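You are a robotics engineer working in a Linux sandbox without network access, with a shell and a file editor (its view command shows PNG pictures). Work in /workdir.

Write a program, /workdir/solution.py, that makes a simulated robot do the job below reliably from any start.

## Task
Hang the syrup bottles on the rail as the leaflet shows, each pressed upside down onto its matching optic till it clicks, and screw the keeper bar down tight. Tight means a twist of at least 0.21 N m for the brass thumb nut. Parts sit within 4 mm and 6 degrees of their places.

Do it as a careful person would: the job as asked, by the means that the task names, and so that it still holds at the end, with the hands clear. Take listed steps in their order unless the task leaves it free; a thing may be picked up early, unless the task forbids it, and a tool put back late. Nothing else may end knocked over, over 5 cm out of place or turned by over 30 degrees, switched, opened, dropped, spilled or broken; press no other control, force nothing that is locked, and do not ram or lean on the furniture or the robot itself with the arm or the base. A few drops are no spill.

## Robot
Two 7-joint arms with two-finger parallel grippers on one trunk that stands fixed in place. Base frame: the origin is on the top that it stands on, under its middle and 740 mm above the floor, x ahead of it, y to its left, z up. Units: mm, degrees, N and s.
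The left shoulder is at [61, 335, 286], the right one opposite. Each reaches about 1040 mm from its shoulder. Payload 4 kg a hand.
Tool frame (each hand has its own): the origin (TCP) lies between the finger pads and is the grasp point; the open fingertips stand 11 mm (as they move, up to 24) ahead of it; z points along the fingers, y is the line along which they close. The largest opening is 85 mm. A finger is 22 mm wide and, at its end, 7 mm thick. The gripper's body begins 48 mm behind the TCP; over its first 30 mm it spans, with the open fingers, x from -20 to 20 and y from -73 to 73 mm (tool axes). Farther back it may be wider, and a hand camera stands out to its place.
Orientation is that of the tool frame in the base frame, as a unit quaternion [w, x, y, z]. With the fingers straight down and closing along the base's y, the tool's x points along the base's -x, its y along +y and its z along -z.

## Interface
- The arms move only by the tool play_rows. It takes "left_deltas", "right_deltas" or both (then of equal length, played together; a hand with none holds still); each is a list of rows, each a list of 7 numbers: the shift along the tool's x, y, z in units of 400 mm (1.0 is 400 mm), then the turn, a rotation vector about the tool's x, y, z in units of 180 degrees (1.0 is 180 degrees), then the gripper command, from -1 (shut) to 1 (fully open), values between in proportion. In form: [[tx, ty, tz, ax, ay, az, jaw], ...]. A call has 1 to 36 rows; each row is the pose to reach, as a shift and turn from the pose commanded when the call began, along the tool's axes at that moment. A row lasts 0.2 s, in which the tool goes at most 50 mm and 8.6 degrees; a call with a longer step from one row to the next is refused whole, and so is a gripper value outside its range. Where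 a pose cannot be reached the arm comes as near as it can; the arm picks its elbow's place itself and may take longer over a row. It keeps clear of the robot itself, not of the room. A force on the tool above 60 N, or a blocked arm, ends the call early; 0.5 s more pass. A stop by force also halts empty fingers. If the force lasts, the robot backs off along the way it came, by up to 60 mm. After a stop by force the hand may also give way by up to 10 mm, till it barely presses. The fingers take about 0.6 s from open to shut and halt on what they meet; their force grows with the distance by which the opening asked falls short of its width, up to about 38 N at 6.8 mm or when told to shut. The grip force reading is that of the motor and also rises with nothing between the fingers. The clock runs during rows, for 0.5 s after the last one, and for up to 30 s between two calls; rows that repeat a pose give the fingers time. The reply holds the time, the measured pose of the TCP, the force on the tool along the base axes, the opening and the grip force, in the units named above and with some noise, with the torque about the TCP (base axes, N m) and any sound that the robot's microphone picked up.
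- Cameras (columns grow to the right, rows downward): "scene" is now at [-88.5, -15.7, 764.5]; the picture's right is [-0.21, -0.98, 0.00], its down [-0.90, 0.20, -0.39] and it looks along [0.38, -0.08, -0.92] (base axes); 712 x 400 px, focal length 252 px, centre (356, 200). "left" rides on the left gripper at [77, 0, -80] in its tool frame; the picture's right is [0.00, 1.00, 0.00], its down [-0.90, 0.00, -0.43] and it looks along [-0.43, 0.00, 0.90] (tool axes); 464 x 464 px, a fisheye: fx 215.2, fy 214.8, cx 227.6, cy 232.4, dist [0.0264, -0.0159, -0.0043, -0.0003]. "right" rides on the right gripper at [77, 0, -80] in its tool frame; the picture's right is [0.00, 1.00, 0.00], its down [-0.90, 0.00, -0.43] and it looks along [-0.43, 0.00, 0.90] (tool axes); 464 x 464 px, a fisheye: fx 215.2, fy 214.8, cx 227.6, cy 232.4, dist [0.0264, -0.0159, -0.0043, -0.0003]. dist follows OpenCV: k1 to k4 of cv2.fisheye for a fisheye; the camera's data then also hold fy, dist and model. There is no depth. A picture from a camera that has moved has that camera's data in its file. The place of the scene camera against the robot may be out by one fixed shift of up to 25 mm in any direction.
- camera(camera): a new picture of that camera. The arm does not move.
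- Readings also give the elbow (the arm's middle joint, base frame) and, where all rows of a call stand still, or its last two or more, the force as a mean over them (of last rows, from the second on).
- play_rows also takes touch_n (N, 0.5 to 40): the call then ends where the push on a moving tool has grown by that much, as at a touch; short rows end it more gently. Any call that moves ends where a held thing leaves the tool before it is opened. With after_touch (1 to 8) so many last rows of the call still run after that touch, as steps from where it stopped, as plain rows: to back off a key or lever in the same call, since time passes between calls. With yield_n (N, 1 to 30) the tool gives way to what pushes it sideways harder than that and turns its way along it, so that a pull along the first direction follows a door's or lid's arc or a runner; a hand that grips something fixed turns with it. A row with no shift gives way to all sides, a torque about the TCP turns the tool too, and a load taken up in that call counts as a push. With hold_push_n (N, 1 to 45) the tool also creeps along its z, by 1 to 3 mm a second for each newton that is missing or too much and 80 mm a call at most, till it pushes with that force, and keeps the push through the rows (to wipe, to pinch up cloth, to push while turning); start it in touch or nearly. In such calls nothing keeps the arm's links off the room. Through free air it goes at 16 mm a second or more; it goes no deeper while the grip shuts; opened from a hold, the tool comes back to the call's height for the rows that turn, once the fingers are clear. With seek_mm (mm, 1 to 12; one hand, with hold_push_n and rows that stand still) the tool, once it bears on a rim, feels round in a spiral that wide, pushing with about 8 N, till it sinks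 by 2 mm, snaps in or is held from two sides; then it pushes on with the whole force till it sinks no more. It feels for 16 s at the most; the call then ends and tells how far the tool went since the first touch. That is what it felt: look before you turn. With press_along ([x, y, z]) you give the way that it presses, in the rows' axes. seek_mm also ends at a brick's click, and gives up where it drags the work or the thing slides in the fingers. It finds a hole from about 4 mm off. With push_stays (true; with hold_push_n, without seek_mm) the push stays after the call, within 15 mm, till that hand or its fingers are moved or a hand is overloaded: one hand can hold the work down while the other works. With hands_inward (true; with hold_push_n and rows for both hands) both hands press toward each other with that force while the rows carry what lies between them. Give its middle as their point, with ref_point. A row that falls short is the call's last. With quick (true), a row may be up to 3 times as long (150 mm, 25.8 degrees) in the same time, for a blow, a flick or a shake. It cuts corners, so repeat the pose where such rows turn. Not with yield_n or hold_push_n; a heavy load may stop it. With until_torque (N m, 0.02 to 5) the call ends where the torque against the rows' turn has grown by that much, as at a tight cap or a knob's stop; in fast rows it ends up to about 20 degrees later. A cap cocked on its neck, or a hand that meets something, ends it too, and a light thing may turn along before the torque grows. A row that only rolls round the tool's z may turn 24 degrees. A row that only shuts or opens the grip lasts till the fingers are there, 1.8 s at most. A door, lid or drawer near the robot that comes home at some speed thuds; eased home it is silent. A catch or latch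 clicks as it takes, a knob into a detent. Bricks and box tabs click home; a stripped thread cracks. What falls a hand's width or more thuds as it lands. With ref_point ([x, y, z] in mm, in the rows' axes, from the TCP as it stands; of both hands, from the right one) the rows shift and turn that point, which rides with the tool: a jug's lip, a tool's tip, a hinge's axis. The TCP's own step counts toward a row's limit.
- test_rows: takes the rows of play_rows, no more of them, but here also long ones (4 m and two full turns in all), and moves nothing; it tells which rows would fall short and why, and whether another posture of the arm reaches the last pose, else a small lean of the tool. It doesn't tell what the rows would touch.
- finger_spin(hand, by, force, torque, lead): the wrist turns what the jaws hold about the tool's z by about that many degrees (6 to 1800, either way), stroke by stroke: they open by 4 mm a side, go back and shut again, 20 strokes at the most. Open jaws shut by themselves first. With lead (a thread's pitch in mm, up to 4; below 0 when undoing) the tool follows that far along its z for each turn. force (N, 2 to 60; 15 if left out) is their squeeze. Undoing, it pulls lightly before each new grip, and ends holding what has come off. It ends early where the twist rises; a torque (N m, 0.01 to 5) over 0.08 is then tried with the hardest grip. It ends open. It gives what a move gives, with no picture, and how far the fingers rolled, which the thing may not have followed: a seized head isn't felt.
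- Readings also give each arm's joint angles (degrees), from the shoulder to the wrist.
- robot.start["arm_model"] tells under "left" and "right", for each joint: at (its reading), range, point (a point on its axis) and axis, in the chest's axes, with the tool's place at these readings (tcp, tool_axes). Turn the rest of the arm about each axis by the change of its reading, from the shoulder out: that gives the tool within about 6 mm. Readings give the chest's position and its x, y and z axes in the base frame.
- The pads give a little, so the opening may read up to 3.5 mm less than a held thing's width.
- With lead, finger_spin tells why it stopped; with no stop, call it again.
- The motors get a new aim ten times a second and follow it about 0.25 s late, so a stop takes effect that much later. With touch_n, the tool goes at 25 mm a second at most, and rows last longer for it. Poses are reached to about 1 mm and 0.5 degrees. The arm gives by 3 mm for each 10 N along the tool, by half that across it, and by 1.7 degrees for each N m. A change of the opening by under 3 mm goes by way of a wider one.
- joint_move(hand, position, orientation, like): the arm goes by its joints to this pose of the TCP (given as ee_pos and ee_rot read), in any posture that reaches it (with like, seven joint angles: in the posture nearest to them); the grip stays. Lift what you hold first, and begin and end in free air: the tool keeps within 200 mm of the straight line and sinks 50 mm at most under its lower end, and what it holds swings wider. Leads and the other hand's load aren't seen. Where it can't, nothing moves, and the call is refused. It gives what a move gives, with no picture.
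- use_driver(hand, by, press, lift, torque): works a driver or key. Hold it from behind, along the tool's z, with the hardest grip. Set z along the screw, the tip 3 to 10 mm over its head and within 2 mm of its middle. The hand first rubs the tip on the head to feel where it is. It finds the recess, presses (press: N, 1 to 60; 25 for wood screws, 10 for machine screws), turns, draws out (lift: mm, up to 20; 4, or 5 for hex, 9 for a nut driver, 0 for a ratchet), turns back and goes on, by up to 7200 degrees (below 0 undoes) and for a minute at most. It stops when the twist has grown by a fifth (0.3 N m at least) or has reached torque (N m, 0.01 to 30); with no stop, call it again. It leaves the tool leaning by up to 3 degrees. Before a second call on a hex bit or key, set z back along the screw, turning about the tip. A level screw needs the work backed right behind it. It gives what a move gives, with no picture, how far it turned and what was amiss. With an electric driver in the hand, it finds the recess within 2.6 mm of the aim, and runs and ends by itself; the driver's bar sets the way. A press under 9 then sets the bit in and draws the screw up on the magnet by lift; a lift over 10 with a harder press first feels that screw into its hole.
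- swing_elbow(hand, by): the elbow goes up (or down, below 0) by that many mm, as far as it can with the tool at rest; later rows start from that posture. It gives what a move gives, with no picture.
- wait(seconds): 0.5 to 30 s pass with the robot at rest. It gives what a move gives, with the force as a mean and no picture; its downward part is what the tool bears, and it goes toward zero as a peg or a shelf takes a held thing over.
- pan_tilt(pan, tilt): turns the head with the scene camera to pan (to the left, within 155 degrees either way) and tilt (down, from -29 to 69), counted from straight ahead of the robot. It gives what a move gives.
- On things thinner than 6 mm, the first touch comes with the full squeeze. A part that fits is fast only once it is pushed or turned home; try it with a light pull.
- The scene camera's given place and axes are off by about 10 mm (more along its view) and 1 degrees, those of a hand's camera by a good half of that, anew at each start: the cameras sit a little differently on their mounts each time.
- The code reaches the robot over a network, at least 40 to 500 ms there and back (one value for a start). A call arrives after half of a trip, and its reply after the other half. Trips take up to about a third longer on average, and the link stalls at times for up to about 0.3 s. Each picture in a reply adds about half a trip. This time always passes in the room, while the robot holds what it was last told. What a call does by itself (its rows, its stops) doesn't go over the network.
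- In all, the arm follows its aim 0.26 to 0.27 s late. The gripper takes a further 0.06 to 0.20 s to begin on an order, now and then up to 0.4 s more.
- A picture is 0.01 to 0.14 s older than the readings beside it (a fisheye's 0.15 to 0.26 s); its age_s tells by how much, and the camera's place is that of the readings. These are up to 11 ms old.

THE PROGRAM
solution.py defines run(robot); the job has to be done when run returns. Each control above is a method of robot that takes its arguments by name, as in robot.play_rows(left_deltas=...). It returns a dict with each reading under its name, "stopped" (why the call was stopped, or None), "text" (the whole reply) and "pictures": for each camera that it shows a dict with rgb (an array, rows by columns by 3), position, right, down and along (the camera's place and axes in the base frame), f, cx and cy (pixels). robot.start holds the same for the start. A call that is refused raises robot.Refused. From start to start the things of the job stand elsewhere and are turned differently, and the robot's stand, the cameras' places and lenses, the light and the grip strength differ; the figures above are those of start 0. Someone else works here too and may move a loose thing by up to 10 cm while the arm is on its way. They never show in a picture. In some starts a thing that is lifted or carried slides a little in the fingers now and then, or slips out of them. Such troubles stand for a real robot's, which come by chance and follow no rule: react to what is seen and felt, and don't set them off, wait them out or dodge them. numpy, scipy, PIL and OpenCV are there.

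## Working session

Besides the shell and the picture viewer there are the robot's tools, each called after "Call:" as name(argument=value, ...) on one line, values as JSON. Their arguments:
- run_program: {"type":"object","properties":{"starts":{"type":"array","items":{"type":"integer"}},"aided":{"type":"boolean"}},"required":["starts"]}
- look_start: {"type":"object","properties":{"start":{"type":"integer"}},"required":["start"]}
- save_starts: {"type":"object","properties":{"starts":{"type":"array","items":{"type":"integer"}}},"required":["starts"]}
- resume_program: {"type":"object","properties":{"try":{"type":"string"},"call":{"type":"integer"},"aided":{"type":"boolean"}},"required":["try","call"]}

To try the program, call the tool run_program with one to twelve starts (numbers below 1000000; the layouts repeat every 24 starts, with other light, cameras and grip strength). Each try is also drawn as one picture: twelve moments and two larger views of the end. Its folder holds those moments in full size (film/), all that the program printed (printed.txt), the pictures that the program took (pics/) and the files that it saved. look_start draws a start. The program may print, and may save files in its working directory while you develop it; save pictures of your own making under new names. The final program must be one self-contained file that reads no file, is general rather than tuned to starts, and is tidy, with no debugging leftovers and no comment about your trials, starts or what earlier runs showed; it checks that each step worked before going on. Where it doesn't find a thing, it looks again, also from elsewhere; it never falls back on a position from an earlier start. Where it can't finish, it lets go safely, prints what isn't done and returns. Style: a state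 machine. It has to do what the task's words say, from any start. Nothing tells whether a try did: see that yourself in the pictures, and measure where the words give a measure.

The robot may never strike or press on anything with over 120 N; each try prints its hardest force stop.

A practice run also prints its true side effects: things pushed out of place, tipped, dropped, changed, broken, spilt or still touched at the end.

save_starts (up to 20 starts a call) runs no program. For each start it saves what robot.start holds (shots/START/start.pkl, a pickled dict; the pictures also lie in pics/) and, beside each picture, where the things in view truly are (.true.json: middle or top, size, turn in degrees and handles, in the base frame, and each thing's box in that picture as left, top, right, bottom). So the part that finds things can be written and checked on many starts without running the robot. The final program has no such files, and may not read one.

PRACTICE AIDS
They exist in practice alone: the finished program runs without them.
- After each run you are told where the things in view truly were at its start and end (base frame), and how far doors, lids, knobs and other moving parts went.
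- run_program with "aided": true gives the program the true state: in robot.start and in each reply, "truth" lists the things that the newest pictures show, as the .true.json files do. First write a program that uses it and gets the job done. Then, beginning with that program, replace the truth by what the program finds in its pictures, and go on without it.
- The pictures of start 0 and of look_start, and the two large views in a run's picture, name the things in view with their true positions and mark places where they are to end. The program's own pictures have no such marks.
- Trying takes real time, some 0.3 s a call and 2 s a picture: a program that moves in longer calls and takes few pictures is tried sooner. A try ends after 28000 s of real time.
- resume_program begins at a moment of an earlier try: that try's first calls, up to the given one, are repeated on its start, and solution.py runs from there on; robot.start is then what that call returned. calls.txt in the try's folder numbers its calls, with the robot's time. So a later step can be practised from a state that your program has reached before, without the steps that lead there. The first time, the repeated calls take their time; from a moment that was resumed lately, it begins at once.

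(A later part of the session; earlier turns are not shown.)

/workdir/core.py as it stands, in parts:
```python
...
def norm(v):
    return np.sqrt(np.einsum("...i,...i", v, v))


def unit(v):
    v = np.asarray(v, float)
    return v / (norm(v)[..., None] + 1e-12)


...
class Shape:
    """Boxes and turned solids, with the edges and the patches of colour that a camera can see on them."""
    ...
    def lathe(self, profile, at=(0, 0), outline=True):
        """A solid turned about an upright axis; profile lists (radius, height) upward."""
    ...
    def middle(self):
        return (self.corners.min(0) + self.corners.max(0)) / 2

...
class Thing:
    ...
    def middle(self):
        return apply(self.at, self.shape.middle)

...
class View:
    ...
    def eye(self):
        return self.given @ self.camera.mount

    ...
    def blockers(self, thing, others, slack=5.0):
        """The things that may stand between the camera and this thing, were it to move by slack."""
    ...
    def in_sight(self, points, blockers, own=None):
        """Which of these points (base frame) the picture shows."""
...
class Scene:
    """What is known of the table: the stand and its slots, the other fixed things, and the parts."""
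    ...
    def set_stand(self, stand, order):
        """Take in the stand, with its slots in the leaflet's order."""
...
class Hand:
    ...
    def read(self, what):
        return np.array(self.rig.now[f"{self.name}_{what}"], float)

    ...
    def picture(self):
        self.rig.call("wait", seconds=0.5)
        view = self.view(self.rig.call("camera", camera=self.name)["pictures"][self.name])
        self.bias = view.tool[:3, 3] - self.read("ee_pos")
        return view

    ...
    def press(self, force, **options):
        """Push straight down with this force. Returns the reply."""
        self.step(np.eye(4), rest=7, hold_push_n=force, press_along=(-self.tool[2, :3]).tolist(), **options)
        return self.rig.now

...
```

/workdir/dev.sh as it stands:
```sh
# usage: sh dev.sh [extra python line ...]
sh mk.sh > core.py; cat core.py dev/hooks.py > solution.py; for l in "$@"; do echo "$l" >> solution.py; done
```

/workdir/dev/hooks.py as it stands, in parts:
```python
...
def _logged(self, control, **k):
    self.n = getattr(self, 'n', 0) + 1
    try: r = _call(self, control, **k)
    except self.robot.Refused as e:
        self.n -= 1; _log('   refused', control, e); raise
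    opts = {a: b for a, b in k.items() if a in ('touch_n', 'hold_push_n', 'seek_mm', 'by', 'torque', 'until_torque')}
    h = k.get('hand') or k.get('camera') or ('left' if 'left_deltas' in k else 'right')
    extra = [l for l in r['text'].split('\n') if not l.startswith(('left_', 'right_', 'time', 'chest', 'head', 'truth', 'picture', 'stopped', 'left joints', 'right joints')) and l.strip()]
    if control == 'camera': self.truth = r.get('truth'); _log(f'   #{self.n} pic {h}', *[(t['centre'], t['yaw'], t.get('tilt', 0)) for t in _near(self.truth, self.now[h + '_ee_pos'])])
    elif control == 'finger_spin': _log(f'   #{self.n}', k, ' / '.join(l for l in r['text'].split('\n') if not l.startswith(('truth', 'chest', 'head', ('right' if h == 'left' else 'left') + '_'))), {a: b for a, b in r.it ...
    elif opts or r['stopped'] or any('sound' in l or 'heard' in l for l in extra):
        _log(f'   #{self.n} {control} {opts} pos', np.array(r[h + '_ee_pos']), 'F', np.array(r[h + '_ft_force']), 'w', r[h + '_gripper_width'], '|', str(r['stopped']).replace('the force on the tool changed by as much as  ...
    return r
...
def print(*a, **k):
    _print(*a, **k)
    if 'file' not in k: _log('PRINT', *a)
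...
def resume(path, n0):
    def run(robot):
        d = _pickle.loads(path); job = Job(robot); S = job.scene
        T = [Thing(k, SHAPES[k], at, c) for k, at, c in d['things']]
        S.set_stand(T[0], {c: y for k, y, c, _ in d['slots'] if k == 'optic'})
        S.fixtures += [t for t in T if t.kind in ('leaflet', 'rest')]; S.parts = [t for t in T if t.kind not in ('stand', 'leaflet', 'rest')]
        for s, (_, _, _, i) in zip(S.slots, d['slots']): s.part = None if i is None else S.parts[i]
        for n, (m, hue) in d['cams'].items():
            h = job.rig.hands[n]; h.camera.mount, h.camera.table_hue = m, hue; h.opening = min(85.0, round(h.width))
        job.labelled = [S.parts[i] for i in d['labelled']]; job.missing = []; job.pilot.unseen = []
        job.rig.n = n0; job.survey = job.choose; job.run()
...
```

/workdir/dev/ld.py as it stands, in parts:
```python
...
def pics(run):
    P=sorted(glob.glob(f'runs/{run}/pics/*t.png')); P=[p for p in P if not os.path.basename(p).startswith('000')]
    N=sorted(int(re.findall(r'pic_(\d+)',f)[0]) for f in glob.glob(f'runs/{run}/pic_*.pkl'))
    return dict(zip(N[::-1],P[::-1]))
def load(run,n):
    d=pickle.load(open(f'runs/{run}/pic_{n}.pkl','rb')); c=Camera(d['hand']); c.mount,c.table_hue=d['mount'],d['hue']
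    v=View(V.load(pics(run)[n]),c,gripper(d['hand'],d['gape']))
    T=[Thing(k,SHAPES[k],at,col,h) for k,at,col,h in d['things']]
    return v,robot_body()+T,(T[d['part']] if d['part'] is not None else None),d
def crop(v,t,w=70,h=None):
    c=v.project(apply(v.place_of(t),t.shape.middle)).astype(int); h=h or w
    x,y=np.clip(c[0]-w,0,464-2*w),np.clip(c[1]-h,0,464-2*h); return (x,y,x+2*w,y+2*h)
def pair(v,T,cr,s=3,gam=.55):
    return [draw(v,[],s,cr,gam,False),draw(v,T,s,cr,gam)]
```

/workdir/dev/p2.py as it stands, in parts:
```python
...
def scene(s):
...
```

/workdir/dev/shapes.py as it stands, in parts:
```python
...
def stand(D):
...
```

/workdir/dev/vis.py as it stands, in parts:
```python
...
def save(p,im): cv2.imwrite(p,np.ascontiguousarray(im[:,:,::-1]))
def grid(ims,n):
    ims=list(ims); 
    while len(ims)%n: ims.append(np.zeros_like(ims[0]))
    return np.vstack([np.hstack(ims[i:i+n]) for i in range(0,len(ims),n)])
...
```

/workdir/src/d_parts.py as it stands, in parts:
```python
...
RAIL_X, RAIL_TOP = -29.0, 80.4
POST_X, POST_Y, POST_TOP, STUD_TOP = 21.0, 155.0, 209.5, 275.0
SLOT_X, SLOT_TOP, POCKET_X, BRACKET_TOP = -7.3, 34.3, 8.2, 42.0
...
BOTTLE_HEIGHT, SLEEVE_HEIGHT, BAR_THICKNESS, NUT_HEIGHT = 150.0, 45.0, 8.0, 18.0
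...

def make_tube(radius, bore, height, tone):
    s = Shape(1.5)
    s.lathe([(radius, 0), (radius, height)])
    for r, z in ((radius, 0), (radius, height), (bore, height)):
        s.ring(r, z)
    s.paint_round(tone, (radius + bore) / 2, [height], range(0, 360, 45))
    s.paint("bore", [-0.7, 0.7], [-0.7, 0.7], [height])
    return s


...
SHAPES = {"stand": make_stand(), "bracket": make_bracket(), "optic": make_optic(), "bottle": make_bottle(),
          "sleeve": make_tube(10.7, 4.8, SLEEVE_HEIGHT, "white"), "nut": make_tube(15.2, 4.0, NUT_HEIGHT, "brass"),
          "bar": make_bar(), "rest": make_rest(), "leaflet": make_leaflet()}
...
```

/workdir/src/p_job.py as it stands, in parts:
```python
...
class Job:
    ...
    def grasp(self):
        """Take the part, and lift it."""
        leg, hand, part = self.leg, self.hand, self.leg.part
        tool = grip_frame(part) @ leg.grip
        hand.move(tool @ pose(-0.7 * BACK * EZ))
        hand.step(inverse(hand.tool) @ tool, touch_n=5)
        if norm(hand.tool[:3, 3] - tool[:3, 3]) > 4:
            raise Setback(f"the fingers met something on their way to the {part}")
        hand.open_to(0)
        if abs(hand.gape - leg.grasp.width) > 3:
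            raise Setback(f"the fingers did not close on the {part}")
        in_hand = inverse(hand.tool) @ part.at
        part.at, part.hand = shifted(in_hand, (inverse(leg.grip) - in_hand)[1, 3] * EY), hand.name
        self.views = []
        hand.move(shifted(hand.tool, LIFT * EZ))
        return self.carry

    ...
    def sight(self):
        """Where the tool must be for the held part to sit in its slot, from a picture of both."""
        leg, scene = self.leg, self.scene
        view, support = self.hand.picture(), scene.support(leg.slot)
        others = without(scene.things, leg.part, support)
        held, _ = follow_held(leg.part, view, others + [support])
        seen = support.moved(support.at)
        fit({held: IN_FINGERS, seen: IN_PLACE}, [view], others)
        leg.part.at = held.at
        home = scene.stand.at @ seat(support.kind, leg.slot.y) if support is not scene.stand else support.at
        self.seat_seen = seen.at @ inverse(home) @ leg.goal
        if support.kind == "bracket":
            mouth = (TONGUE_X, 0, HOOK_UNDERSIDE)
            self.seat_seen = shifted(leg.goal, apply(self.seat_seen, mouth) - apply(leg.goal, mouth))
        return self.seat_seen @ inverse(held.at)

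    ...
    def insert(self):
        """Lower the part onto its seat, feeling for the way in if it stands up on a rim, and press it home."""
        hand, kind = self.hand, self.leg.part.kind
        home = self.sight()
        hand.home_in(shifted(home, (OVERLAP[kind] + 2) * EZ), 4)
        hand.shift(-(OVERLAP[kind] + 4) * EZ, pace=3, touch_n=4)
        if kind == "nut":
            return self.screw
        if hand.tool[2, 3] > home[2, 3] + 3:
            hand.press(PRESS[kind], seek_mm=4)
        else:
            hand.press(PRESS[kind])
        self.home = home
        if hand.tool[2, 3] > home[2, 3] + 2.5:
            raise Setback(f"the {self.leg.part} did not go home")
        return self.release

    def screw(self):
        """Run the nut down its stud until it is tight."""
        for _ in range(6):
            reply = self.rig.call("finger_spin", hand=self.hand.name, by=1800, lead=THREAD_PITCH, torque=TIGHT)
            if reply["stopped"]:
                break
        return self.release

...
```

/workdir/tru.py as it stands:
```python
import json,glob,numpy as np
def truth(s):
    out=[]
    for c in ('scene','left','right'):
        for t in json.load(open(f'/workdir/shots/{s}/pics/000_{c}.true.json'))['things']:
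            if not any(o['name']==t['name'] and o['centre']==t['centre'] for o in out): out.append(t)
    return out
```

```bash
cd /workdir && export OMP_NUM_THREADS=1 OPENBLAS_NUM_THREADS=1 && python -m dev.q1 017_start50 496 499 511 516; tail -3 runs/017_start50/calls.txt; ls runs/017_start50 | head -40
```

```text
517 1276.5 s play_rows
518 1279.2 s play_rows
519 1281.0 s play_rows
calls.txt
film
film.png
log.txt
pic_427.pkl
pic_436.pkl
pic_439.pkl
pic_451.pkl
pic_458.pkl
pic_466.pkl
pic_469.pkl
pic_481.pkl
pic_488.pkl
pic_496.pkl
pic_499.pkl
pic_511.pkl
pic_516.pkl
pics
printed.txt
solution.py
state_418.pkl
state_451.pkl
state_481.pkl
state_511.pkl
```

View /workdir/v/a.png

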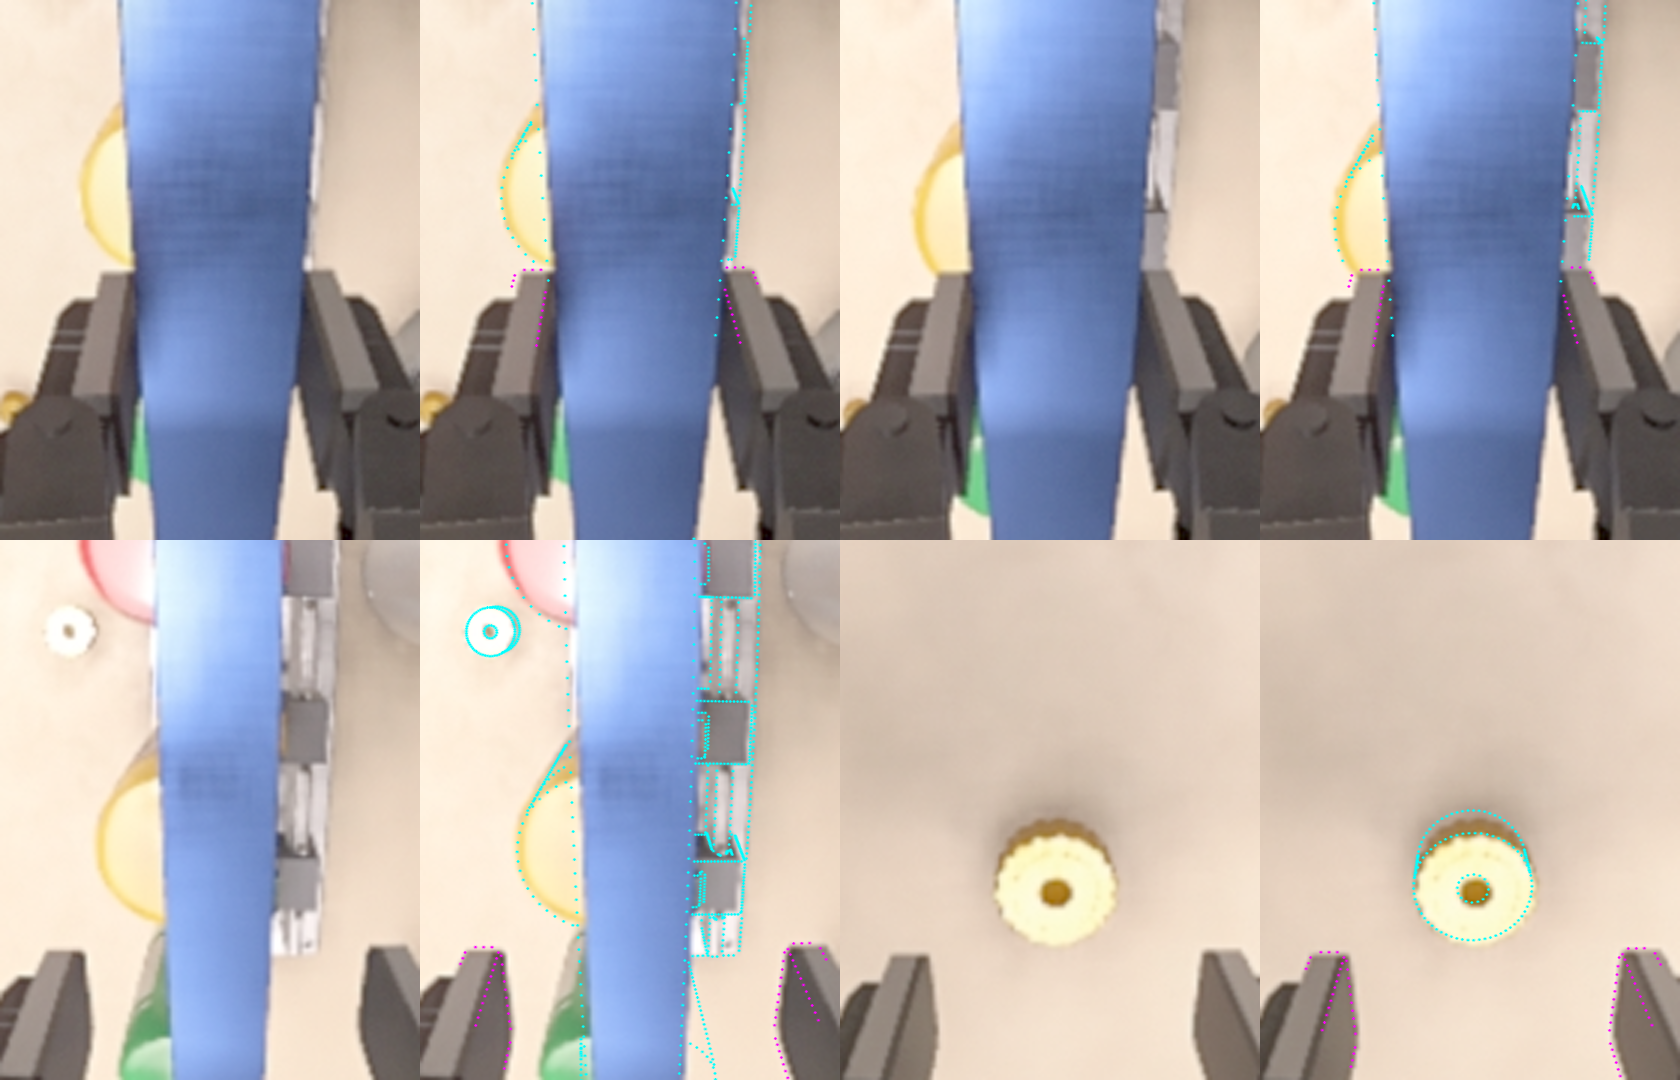

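View /workdir/runs/017_start50/film.png

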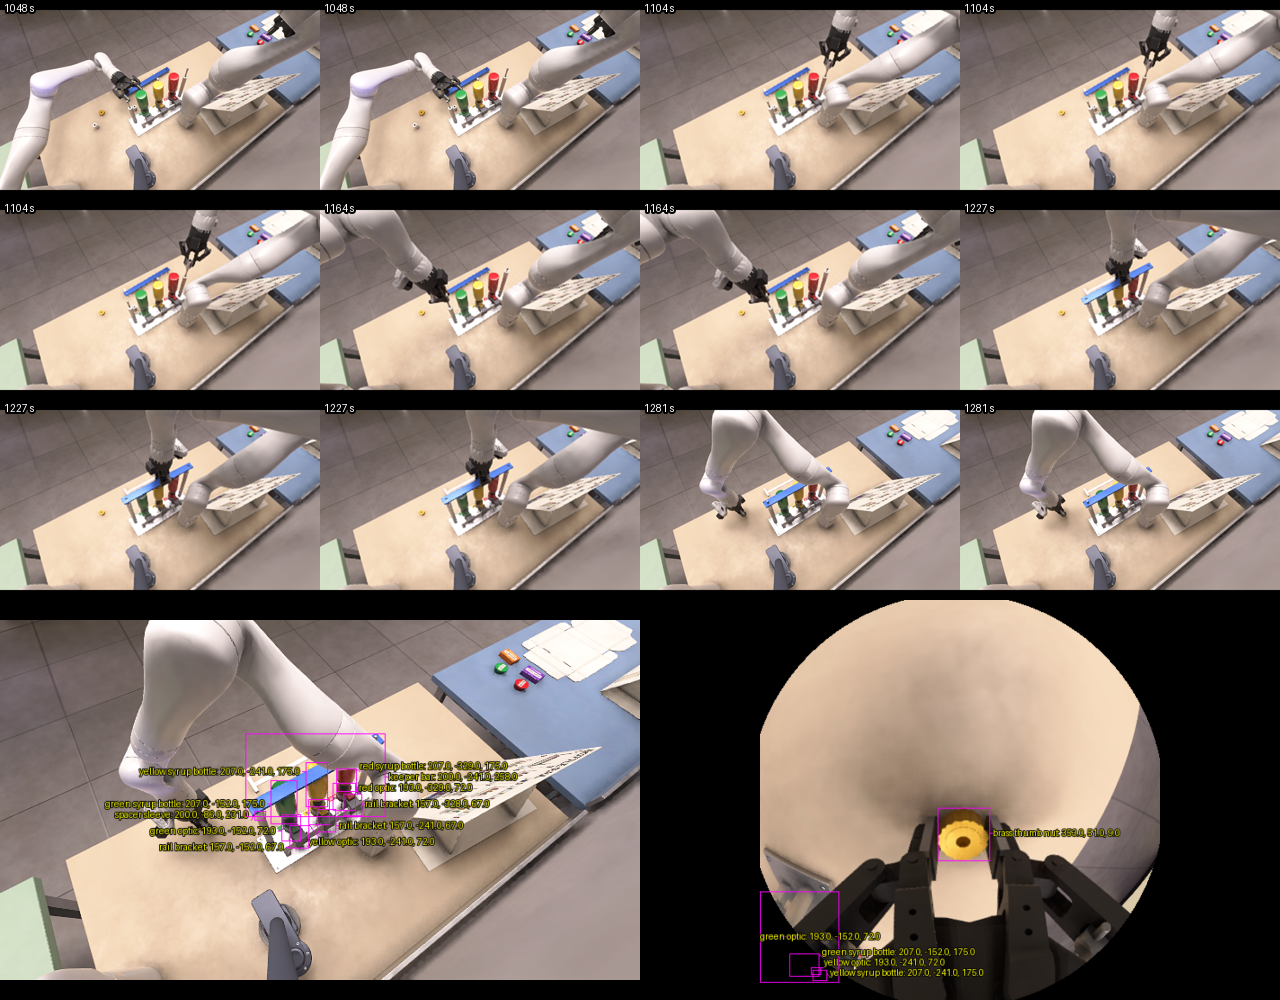

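```bash
cd /workdir && export OMP_NUM_THREADS=1 OPENBLAS_NUM_THREADS=1 && cat > dev/q2.py <<'E'
from dev.ld import *
v,T,p,d=load('017_start50',516)
print(d['truth'])
for s in range(3):
  for t in json.load(open(f'shots/{s}/pics/000_scene.true.json')):
    if 'nut' in t['name'] or 'sleeve' in t['name']: print(t)
print(json.load(open(f'shots/0/pics/000_scene.true.json')))
ims=[]
# side views of nuts
for run in ('014_start50',):
  for n in pics(run):
    v,T,p,d=load(run,n)
    for t in T:
        if t.kind=='nut':
            e=v.eye[:3,3]-t.middle
            if v.in_sight(t.middle[None],v.blockers(t,T))[0] and norm(e)<260 and unit(e)[2]<.75:
                print(n,norm(e),unit(e)); ims+=pair(v,T,crop(v,t,30),6)
V.save('v/a.png',V.grid(ims[:12],4))
E
python -m dev.q2 | cut -c1-2500
```

```text
[{'name': 'rail bracket', 'centre': [157.0, -328.0, 67.0], 'size': [34.0, 37.0, 42.0], 'yaw': 90.0, 'tilt': 2, 'foot_top_z': [45.0, 88.0]}, {'name': 'red optic', 'centre': [193.0, -329.0, 72.0], 'size': [45.0, 61.0, 103.0], 'yaw': 90.0, 'tilt': 4, 'foot_top_z': [18.0, 125.0]}, {'name': 'rail bracket', 'centre': [157.0, -241.0, 67.0], 'size': [34.0, 37.0, 42.0], 'yaw': 90.0, 'tilt': 2, 'foot_top_z': [45.0, 88.0]}, {'name': 'yellow optic', 'centre': [193.0, -241.0, 72.0], 'size': [45.0, 61.0, 103.0], 'yaw': 90.0, 'tilt': 4, 'foot_top_z': [18.0, 125.0]}, {'name': 'rail bracket', 'centre': [157.0, -152.0, 67.0], 'size': [34.0, 37.0, 42.0], 'yaw': 90.0, 'tilt': 2, 'foot_top_z': [45.0, 88.0]}, {'name': 'green optic', 'centre': [193.0, -152.0, 72.0], 'size': [45.0, 61.0, 103.0], 'yaw': 90.0, 'tilt': 4, 'foot_top_z': [18.0, 125.0]}, {'name': 'spacer sleeve', 'centre': [200.0, -86.0, 231.0], 'size': [22.0, 21.0, 45.0], 'yaw': -125.0, 'tilt': 0, 'foot_top_z': [209.0, 254.0]}, {'name': 'spacer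 sleeve', 'centre': [201.0, -395.0, 231.0], 'size': [22.0, 21.0, 45.0], 'yaw': -128.0, 'tilt': 0, 'foot_top_z': [209.0, 254.0]}, {'name': 'keeper bar', 'centre': [200.0, -241.0, 258.0], 'size': [344.0, 30.0, 8.0], 'yaw': 90.0, 'tilt': 0, 'foot_top_z': [254.0, 262.0]}, {'name': 'red syrup bottle', 'centre': [207.0, -329.0, 175.0], 'size': [50.0, 50.0, 150.0], 'yaw': 92.0, 'tilt': 4, 'foot_top_z': [98.0, 251.0]}, {'name': 'yellow syrup bottle', 'centre': [207.0, -241.0, 175.0], 'size': [50.0, 50.0, 150.0], 'yaw': 92.0, 'tilt': 4, 'foot_top_z': [98.0, 251.0]}, {'name': 'green syrup bottle', 'centre': [207.0, -152.0, 175.0], 'size': [50.0, 50.0, 150.0], 'yaw': 114.0, 'tilt': 4, 'foot_top_z': [98.0, 252.0]}, {'name': 'brass thumb nut', 'centre': [286.0, -292.0, 9.0], 'size': [32.0, 30.0, 18.0], 'yaw': -143.0, 'tilt': 0, 'foot_top_z': [0.0, 18.0]}, {'name': 'brass thumb nut', 'centre': [353.0, 51.0, 9.0], 'size': [32.0, 30.0, 18.0], 'yaw': -170.0, 'tilt': 0, 'foot_top_z': [0.0, 18.0]}]Traceback (most recent call last):
  File "<frozen runpy>", line 203, in _run_module_as_main
  File "<frozen runpy>", line 88, in _run_code
  File "/workdir/dev/q2.py", line 6, in <module>
    if 'nut' in t['name'] or 'sleeve' in t['name']: print(t)
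                ~^^^^^^^^
TypeError: string indices must be integers, not 'str'
```

View /workdir/v/a.png

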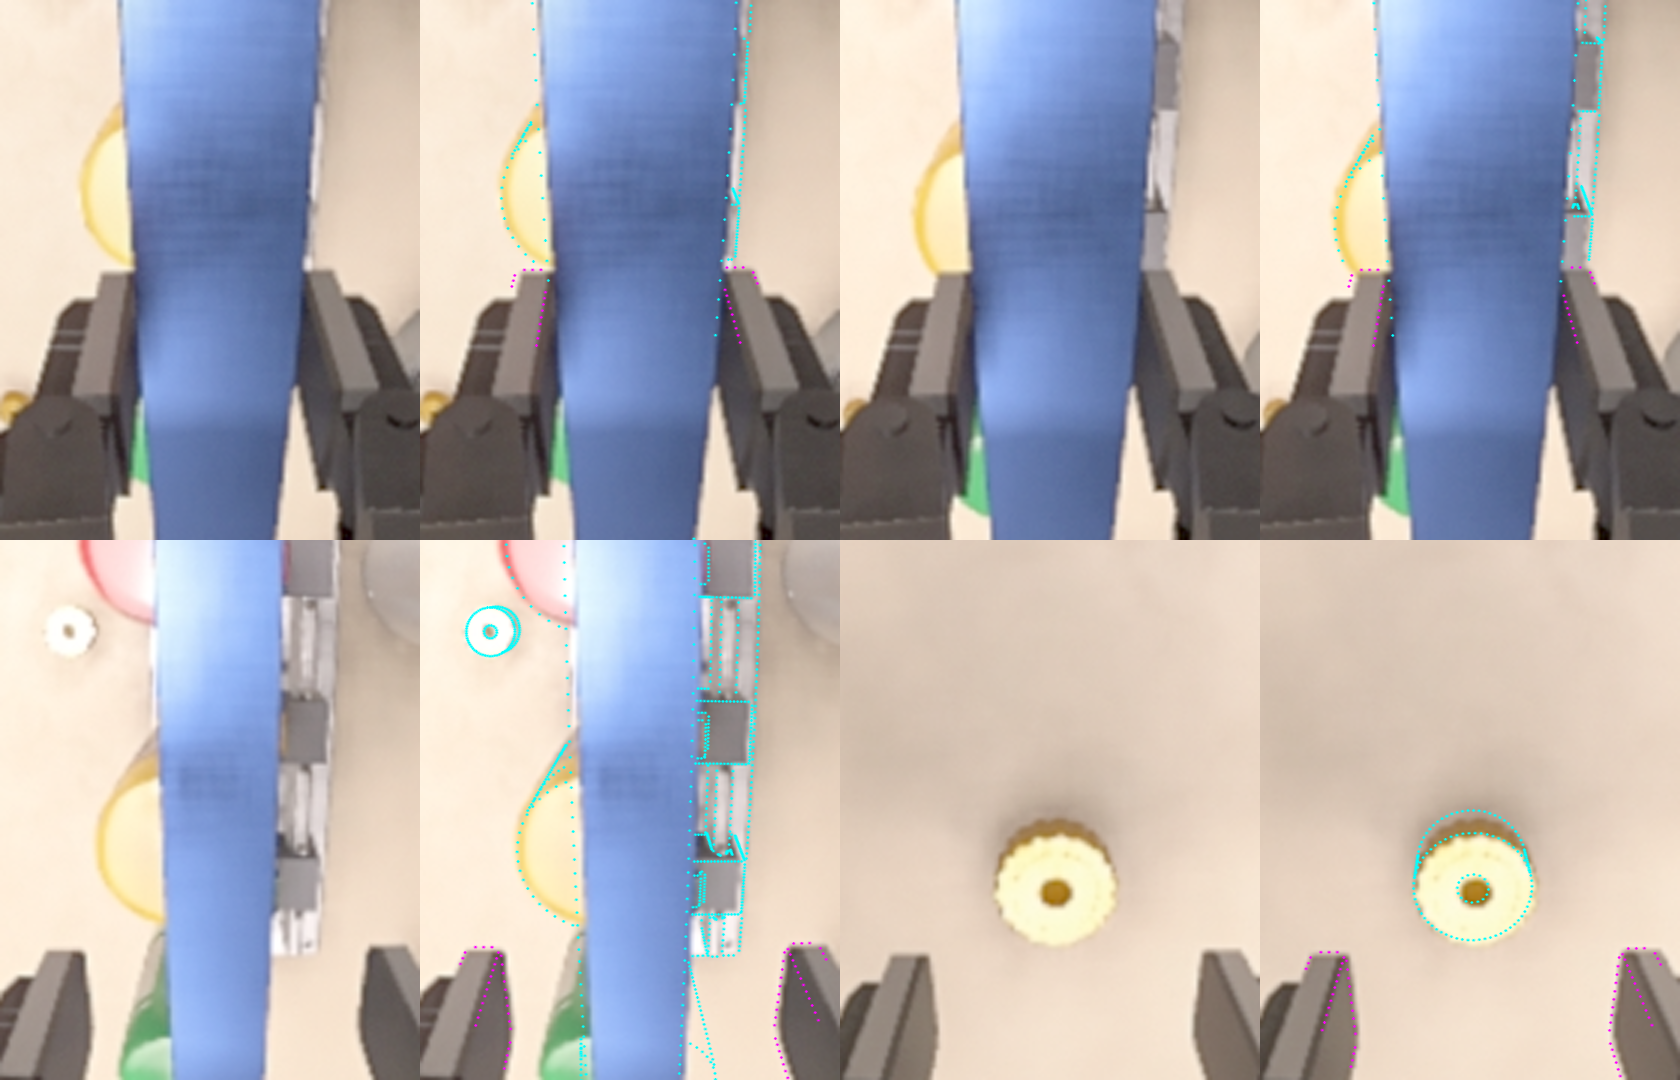

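```bash
cd /workdir && export OMP_NUM_THREADS=1 OPENBLAS_NUM_THREADS=1 && cat > dev/q2.py <<'E'
from dev.ld import *
ims=[]
for run in ('014_start50','013_start50'):
  for n in pics(run):
    v,T,p,d=load(run,n)
    for t in T:
        if t.kind=='nut':
            e=v.eye[:3,3]-t.middle
            if v.in_sight(t.middle[None],v.blockers(t,T))[0] and norm(e)<260 and unit(e)[2]<.8:
                print(n,norm(e),unit(e)); ims+=[(norm(e)*unit(e)[2],pair(v,T,crop(v,t,30),6))]
ims=sum([i[1] for i in sorted(ims,key=lambda i:i[0])],[])
V.save('v/a.png',V.grid(ims[:12],4))
E
python -m dev.q2 | cut -c1-2500
```

```text
116 242.50707007223457 [-0.54  0.27  0.8 ]
105 243.19327557021992 [ 0.2  -0.71  0.67]
```

View /workdir/v/a.png

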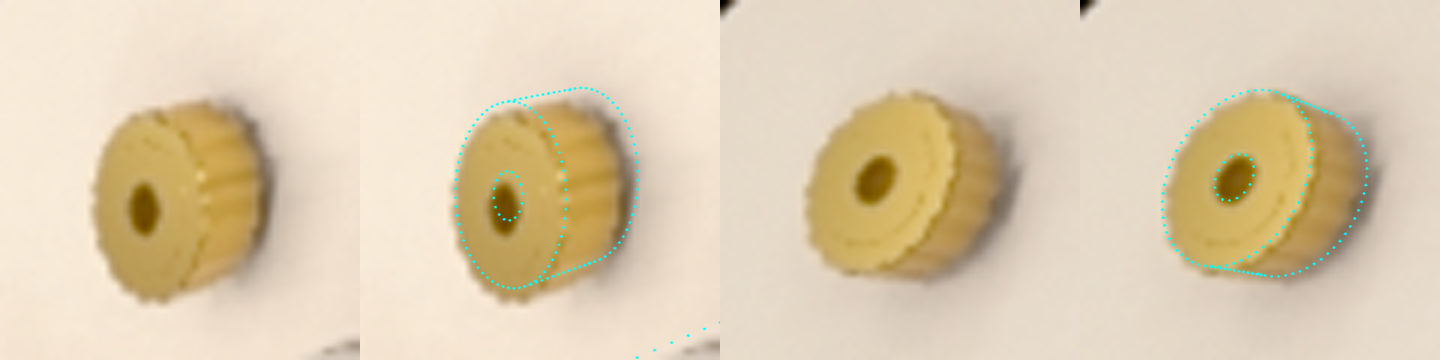

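```bash
cd /workdir && python - <<'E'
s=open('src/d_parts.py').read()
s=s.replace('''def make_tube(radius, bore, height, tone):
    s = Shape(1.5)
    s.lathe([(radius, 0), (radius, height)])
    for r, z in ((radius, 0), (radius, height), (bore, height)):''','''def make_tube(radius, bore, foot, height, tone):
    s = Shape(1.5)
    s.lathe([(radius, foot), (radius, height)])
    for r, z in ((radius, foot), (radius, height), (bore, height)):''')
s=s.replace('make_tube(10.7, 4.8, SLEEVE_HEIGHT, "white")','make_tube(10.7, 4.8, 0, SLEEVE_HEIGHT, "white")').replace('make_tube(15.2, 4.0, NUT_HEIGHT, "brass")','make_tube(15.6, 3.7, 3.0, NUT_HEIGHT, "brass")')
s=s.replace('155.0, 209.5, 275.0','155.0, 209.0, 275.0')
open('src/d_parts.py','w').write(s)
s=open('src/g_grasp.py').read()
s=s.replace('30.4','31.5')
open('src/g_grasp.py','w').write(s)
s=open('src/p_job.py').read()
s=s.replace('abs(hand.gape - leg.grasp.width) > 3','abs(hand.width - leg.grasp.width) > 3.5')
s=s.replace('''        if kind == "nut":
            return self.screw
''','''        if kind == "nut":
            hand.picture()
            hand.press(6)
            hand.picture()
            return self.screw
''')
s=s.replace('''            if reply["stopped"]:
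                break
''','''            self.hand.picture()
            if reply["stopped"]:
                break
''')
open('src/p_job.py','w').write(s)
s=open('dev/hooks.py').read()
s+='''ONLY = None
_set_stand = Scene.set_stand
def _set_stand2(self, stand, order):
    _set_stand(self, stand, order); self.order = order
    if ONLY: self.slots = [s for s in self.slots if s.kind in ONLY]
Scene.set_stand = _set_stand2
'''
s=s.replace("S.set_stand(T[0], {c: y for k, y, c, _ in d['slots'] if k == 'optic'})","S.set_stand(T[0], {'green': 88.0, 'yellow': 0.0, 'red': -88.0})")
s=s.replace("*[(t['centre'], t['yaw'], t.get('tilt', 0)) for","*[(t['centre'], t['yaw'], t.get('tilt', 0), t['foot_top_z']) for")
open('dev/hooks.py','w').write(s)
E
sh dev.sh 'ONLY=("sleeve","bar","nut")'
```

```text
(no output)
```

Call:
run_program(starts=[52], aided=true)

```text
start 52: the program ran to its end; ended at 153 s after 61 calls; force stops 0; side effects: none; picture: runs/018_start52/film.png
truly, at the start (base frame, mm): rail bracket middle [348.0, -428.0, 21.0], turned -131.0 degrees; red optic middle [278.0, -355.0, 52.0], turned 9.0 degrees; rail bracket middle [367.0, -353.0, 21.0], turned -109.0 degrees; yellow optic middle [151.0, -597.0, 52.0], turned -100.0 degrees; rail bracket middle [240.0, -28.0, 21.0], turned -130.0 degrees; green optic middle [167.0, -370.0, 52.0], turned 72.0 degrees; spacer sleeve middle [266.0, 57.0, 23.0], turned -52.0 degrees; spacer sleeve middle [46.0, 233.0, 23.0], turned 46.0 degrees; keeper bar middle [390.0, -85.0, 11.0], turned 90.0 degrees; red syrup bottle middle [279.0, 297.0, 75.0], turned -112.0 degrees; yellow syrup bottle middle [334.0, 190.0, 75.0], turned -78.0 degrees; green syrup bottle middle [25.0, 157.0, 75.0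], turned -111.0 degrees; brass thumb nut middle [294.0, -120.0, 9.0], turned 21.0 degrees; brass thumb nut middle [260.0, 207.0, 9.0], turned -100.0 degrees
truly, at the end (base frame, mm): rail bracket middle [348.0, -428.0, 21.0], turned -131.0 degrees; red optic middle [278.0, -355.0, 52.0], turned 9.0 degrees; rail bracket middle [367.0, -353.0, 21.0], turned -109.0 degrees; yellow optic middle [151.0, -597.0, 52.0], turned -100.0 degrees; rail bracket middle [240.0, -28.0, 21.0], turned -130.0 degrees; green optic middle [167.0, -370.0, 52.0], turned 72.0 degrees; spacer sleeve middle [150.0, -244.0, 231.0], turned -143.0 degrees; spacer sleeve middle [46.0, 233.0, 23.0], turned 46.0 degrees; keeper bar middle [390.0, -85.0, 11.0], turned 90.0 degrees; red syrup bottle middle [279.0, 297.0, 75.0], turned -112.0 degrees; yellow syrup bottle middle [334.0, 190.0, 75.0], turned -78.0 degrees; green syrup bottle middle [25.0, 157.0, 75.0], turned -111.0 degrees; brass thumb nut middle [294.0, -120.0, 9.0], turned 21.0 degrees; brass thumb nut middle [260.0, 207.0, 9.0], turned -100.0 degrees; leaflet middle [-98.0, -405.0, 133.0], turned 90.0 degrees
Giving up: no hand can bring the left sleeve to its place.
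```

```bash
cd /workdir && cut -c1-1400 runs/018_start52/log.txt | sed 's/  */ /g' | grep -v find_
```

```text
survey #0 t=0 cpu=1
 #9 pic right
 #14 pic right
 #18 pic right
 #24 pic left
 #28 pic left
 #32 pic left
search #32 t=78 cpu=32
choose #32 t=78 cpu=32
approach #32 t=78 cpu=44 sleeve left right sleeve [30. 30.] z [ -0. -0. -10.]
 #37 pic left ([266.0, 57.0, 23.0], -52.0, 0, [0.0, 45.0])
 follow_part sleeve 0.68 change [-0.5 0.4 0. -0. -0. 0. ]
grasp #37 t=116 cpu=45
 #39 play_rows {'touch_n': 5} pos [264.7 57.4 42.2] F [-0.5 -0.1 -0.1] w 43.9 | None | 
carry #41 t=122 cpu=45
align #44 t=129 cpu=45
 #46 pic left ([150.0, -246.0, 319.0], -143.0, 0, [297.0, 342.0])
 follow_held sleeve 0.61 change [-0.3 0.3 -0.5 -0. -0. 0. ]
 sight: move [ 0.2 1.1 -88.1] [ 0.3 0.3 -0.3] seat off [-1.5 0.1 0.2 0.2 -0.2 0.1] in hand [ 0.2 0.4 -0.5 -0. -0.2 0.2] home [ 150.4 -243.8 250.9] bias [ 0.2 0.9 -0.2]
insert #47 t=132 cpu=46
 #49 pic left ([150.0, -245.0, 306.0], -143.0, 0, [284.0, 329.0])
 follow_held sleeve 0.66 change [ 0.1 -0. -0.1 0. 0. -0. ]
 sight: move [ 0.2 0.4 -75.5] [-0.1 0.1 -0.3] seat off [-2. 0.2 -0.1 0.2 -0.2 -0. ] in hand [ 0.3 0.4 -0.7 -0. -0.2 0.2] home [ 150.3 -243.2 250.4] bias [ 0.4 0.9 -0.1]
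 home_in 6 [-0. -0.4 0.1] [ 0.4 -0.2 0.2]
 #56 play_rows {'touch_n': 4} pos [ 150.2 -243.5 250.9] F [0.8 0.7 0. ] w 22.0 | stopped in row 24 (left hand): TOUCH | 
 #57 play_rows {'hold_push_n': 10} pos [ 150.3 -243.5 250.8] F [0. 0. 8.9] w 22.0 | None | 
release #57 t=149 cpu=46
inspect #59 t=152 cpu=46
 #61 pic left ([150.0, -244.0, 231.0], -143.0, 0, [209.0, 254.0])
 seated off [-2.2 -0. 0.1 0.1 -0.3 -0. ]
choose #61 t=153 cpu=46
PRINT Giving up: no hand can bring the left sleeve to its place.
```

```bash
cd /workdir && export OMP_NUM_THREADS=1 OPENBLAS_NUM_THREADS=1 && cat dev/p1.py | head -40; cat > dev/q3.py <<'E'
from dev.p2 import *
for s in range(24):
    S=scene(s); print(s, S.stand.at[:2,3].round(), ' '.join(f"{p.kind[:3]}({p.middle[0]:.0f},{p.middle[1]:.0f})" for p in S.parts))
E
python -m dev.q3
```

```text
from core import *
import pickle,time,sys
from tru import truth
np.set_printoptions(suppress=True,precision=0,linewidth=160)
ST=pickle.load(open('dev/stands.pkl','rb')); ST[12]=np.array([177,-208,0])
def world(s):
    T=[]
    for t in truth(s):
        k=t['name'].split()[-1]; x,y,z=t['centre']; yaw=t['yaw']-90; col=t['name'].split()[0]
        if k=='leaflet': continue
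        if k=='optic': at=upright(x,y,0,yaw)@upright(9,0)
        elif k=='bottle': at=upright(x,y,0,yaw+180)
        elif k=='bar': at=upright(x,y,z-4,yaw)
        else: at=upright(x,y,0,yaw)
        T.append(Thing(k,SHAPES[k],at,col))
    return T
PARK={'left':np.array([-45,5,0,85,0,90,0.]),'right':np.array([-50,5,0,85,0,90,0.])}
def balls(arm,q):
    tool,l=arm.links(q); tb=tool_balls(85)
    col=[(*arm.shoulder[:2],z,56) for z in (30,90,150,210)]
    return np.vstack([np.column_stack([l[0],arm.LINK_RADII]),np.column_stack([apply(tool[0],tb[:,:3]),tb[:,3]]),col])
if __name__=='__main__':
  for s in map(int,sys.argv[1:]):
    d=pickle.load(open(f'shots/{s}/start.pkl','rb')); A={h:Arm(h,d) for h in HANDS}
    stand=Thing('stand',SHAPES['stand'],upright(ST[s][0],ST[s][1],0,ST[s][2])); T=world(s); t0=time.time(); line=[]
    for kind in ('bracket','optic','bottle','sleeve','bar','nut'):
        H=HANDLING[kind]; parts=[t for t in T if t.kind==kind]
        ys={'bracket':[88,0,-88],'sleeve':[155,-155],'nut':[155,-155],'bar':[0]}.get(kind) or [{'green':88,'yellow':0,'red':-88}[t.colour] for t in parts]
        if kind in('bracket','sleeve','nut'): parts.sort(key=lambda t:-t.at[1,3])
        def ends(h,t,at,rise,back):
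            ob=[o for o in T if o is not t]+[stand]+mast(); oth=balls(A[HANDS[1-HANDS.index(h)]],PARK[HANDS[1-HANDS.index(h)]])
            sp=Space(A[h],ob,oth,stand.at[0,3]-390,H.opening); G=at@H.grips
            r=rate_strokes(A[h],[(sp,G),(sp,shifted(G,[0,0,rise])),(sp,G@pose((0,0,-back/2))),(sp,G@pose((0,0,-back)))])
            m=np.full(len(G),-99.)
            for i,me,q in r[::-1]: m[i]=me
            return m
        for t,y in zip(parts,ys):
            txt=f'{kind[:3]}{y:+d}:'
            for h in HANDS:
                a=ends(h,t,t.at,50,55); b=ends(h,t,stand.at@seat(kind,y),H.rise,45)
0 [129. -90.] bra(246,-11) opt(60,-439) bra(359,-472) opt(237,-279) bra(11,-229) opt(297,-399) sle(396,17) sle(298,242) bar(339,-95) bot(197,312) bot(240,95) bot(216,202) nut(21,151) nut(234,-138)
1 [ 179. -240.] bra(168,-548) opt(292,-640) bra(280,-195) opt(296,-426) bra(345,-238) opt(391,-508) sle(368,53) sle(435,107) bar(423,-210) bot(183,176) bot(287,39) bot(141,40) nut(306,-42) nut(61,-133)
2 [ 179. -240.] bra(254,-657) opt(369,-622) bra(264,-185) opt(240,-468) bra(332,-142) opt(287,-566) sle(270,-122) sle(291,107) bar(397,-284) bot(258,168) bot(333,-39) bot(241,4) nut(286,-292) nut(353,51)
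3 [ 179. -241.] bra(305,-395) opt(387,-533) bra(112,-568) opt(260,-472) bra(128,-497) opt(265,-306) sle(303,-212) sle(325,157) bar(374,-269) bot(193,199) bot(317,-41) bot(178,77) nut(408,119) nut(399,-57)
4 [129. -90.] bra(348,-428) opt(278,-356) bra(368,-353) opt(150,-597) bra(240,-28) opt(168,-370) sle(266,57) sle(46,233) bar(390,-85) bot(279,297) bot(334,190) bot(25,157) nut(294,-120) nut(260,207)
5 [ 179. -241.] bra(276,-408) opt(337,-693) bra(415,-499) opt(182,-586) bra(212,-474) opt(320,-518) sle(275,-195) sle(196,-33) bar(400,-240) bot(337,140) bot(289,-52) bot(127,62) nut(449,-231) nut(338,-262)
6 [ 180. -240.] bra(292,-303) opt(229,-671) bra(379,-472) opt(252,-580) bra(233,46) opt(300,-456) sle(259,-134) sle(330,-380) bar(417,-247) bot(321,130) bot(382,-16) bot(165,43) nut(248,125) nut(313,-184)
7 [ 180. -240.] bra(414,-604) opt(128,-634) bra(324,-535) opt(173,-542) bra(324,-270) opt(262,-417) sle(346,-406) sle(324,-350) bar(400,-240) bot(284,183) bot(302,-104) bot(145,-10) nut(358,-2) nut(396,125)
8 [ 179. -240.] bra(348,-641) opt(414,-474) bra(280,-316) opt(213,-570) bra(306,-217) opt(325,-483) sle(284,77) sle(324,-388) bar(424,-239) bot(262,180) bot(414,-1) bot(156,5) nut(323,-66) nut(307,-130)
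9 [ 180. -240.] bra(220,-498) opt(357,-568) bra(435,-508) opt(221,-586) bra(306,-183) opt(404,-691) sle(96,-49) sle(266,104) bar(364,-338) bot(374,139) bot(372,0) bot(311,-91) nut(276,-324) nut(273,24)
10 [ 180. -240.] bra(303,-581) opt(108,-531) bra(334,-185) opt(335,-503) bra(420,-535) opt(315,-278) sle(292,-112) sle(297,21) bar(419,-269) bot(319,152) bot(334,-47) bot(127,13) nut(104,105) nut(221,105)
11 [ 179. -241.] bra(414,-573) opt(201,-550) bra(298,-314) opt(317,-455) bra(296,-222) opt(286,-576) sle(146,164) sle(345,5) bar(399,-271) bot(380,140) bot(285,-2) bot(100,60) nut(415,-28) nut(304,-141)
12 [ 180. -240.] bra(364,-426) opt(353,-646) bra(335,-218) opt(161,-558) bra(290,-303) opt(375,-536) sle(350,-43) sle(176,100) bar(424,-237) bot(390,118) bot(297,69) bot(189,-6) nut(323,-113) nut(40,132)
13 [ 180. -240.] bra(209,-506) opt(183,-735) bra(291,-52) opt(308,-488) bra(303,-276) opt(389,-562) sle(279,-122) sle(450,-187) bar(400,-240) bot(306,131) bot(279,19) bot(179,30) nut(348,14) nut(76,-126)
14 [ 180. -240.] bra(223,-664) opt(333,-635) bra(382,-533) opt(249,-508) bra(295,-160) opt(308,-414) sle(225,-39) sle(168,-36) bar(426,-210) bot(187,189) bot(344,53) bot(205,33) nut(87,56) nut(430,47)
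15 [ 180. -240.] bra(238,-605) opt(384,-657) bra(321,-237) opt(248,-522) bra(53,-448) opt(334,-371) sle(209,133) sle(273,162) bar(417,-245) bot(289,27) bot(328,-53) bot(104,54) nut(62,-110) nut(311,-146)
16 [ 180. -240.] bra(244,-696) opt(399,-632) bra(268,-499) opt(182,-545) bra(348,-337) opt(340,-529) sle(361,-244) sle(290,-254) bar(420,-271) bot(316,96) bot(359,-13) bot(144,54) nut(249,-6) nut(306,-103)
17 [ 180. -240.] bra(271,-464) opt(390,-642) bra(326,-193) opt(110,-667) bra(261,-207) opt(233,-542) sle(429,15) sle(234,-10) bar(415,-271) bot(286,59) bot(358,0) bot(143,63) nut(332,-329) nut(81,-50)
18 [ 180. -240.] bra(196,-620) opt(350,-638) bra(395,-542) opt(329,-339) bra(274,-103) opt(326,-435) sle(251,-321) sle(269,-252) bar(403,-241) bot(293,128) bot(319,-31) bot(137,66) nut(410,96) nut(333,-202)
19 [ 180. -240.] bra(292,-384) opt(382,-626) bra(246,-498) opt(172,-505) bra(326,-109) opt(412,-498) sle(140,-29) sle(400,143) bar(400,-240) bot(232,179) bot(338,46) bot(90,44) nut(327,-316) nut(338,-37)
20 [ 180. -240.] bra(369,-474) opt(250,-696) bra(278,-528) opt(218,-601) bra(432,-476) opt(182,-515) sle(427,-5) sle(417,138) bar(388,-247) bot(327,176) bot(305,-108) bot(274,61) nut(167,165) nut(79,-38)
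21 [ 180. -240.] bra(312,-208) opt(219,-606) bra(292,-319) opt(366,-611) bra(317,-499) opt(182,-497) sle(458,-244) sle(421,77) bar(409,-203) bot(326,117) bot(311,1) bot(126,41) nut(317,-409) nut(348,-301)
22 [180. -40.] bra(376,-438) opt(267,-433) bra(140,-395) opt(339,-332) bra(316,71) opt(289,-229) sle(187,322) sle(409,206) bar(440,4) bot(379,348) bot(335,246) bot(147,221) nut(290,131) nut(57,208)
23 [ 180. -240.] bra(360,-525) opt(278,-631) bra(217,-500) opt(294,-422) bra(278,-18) opt(370,-654) sle(277,-281) sle(233,144) bar(422,-207) bot(309,96) bot(346,-19) bot(187,73) nut(424,34) nut(335,-92)
```

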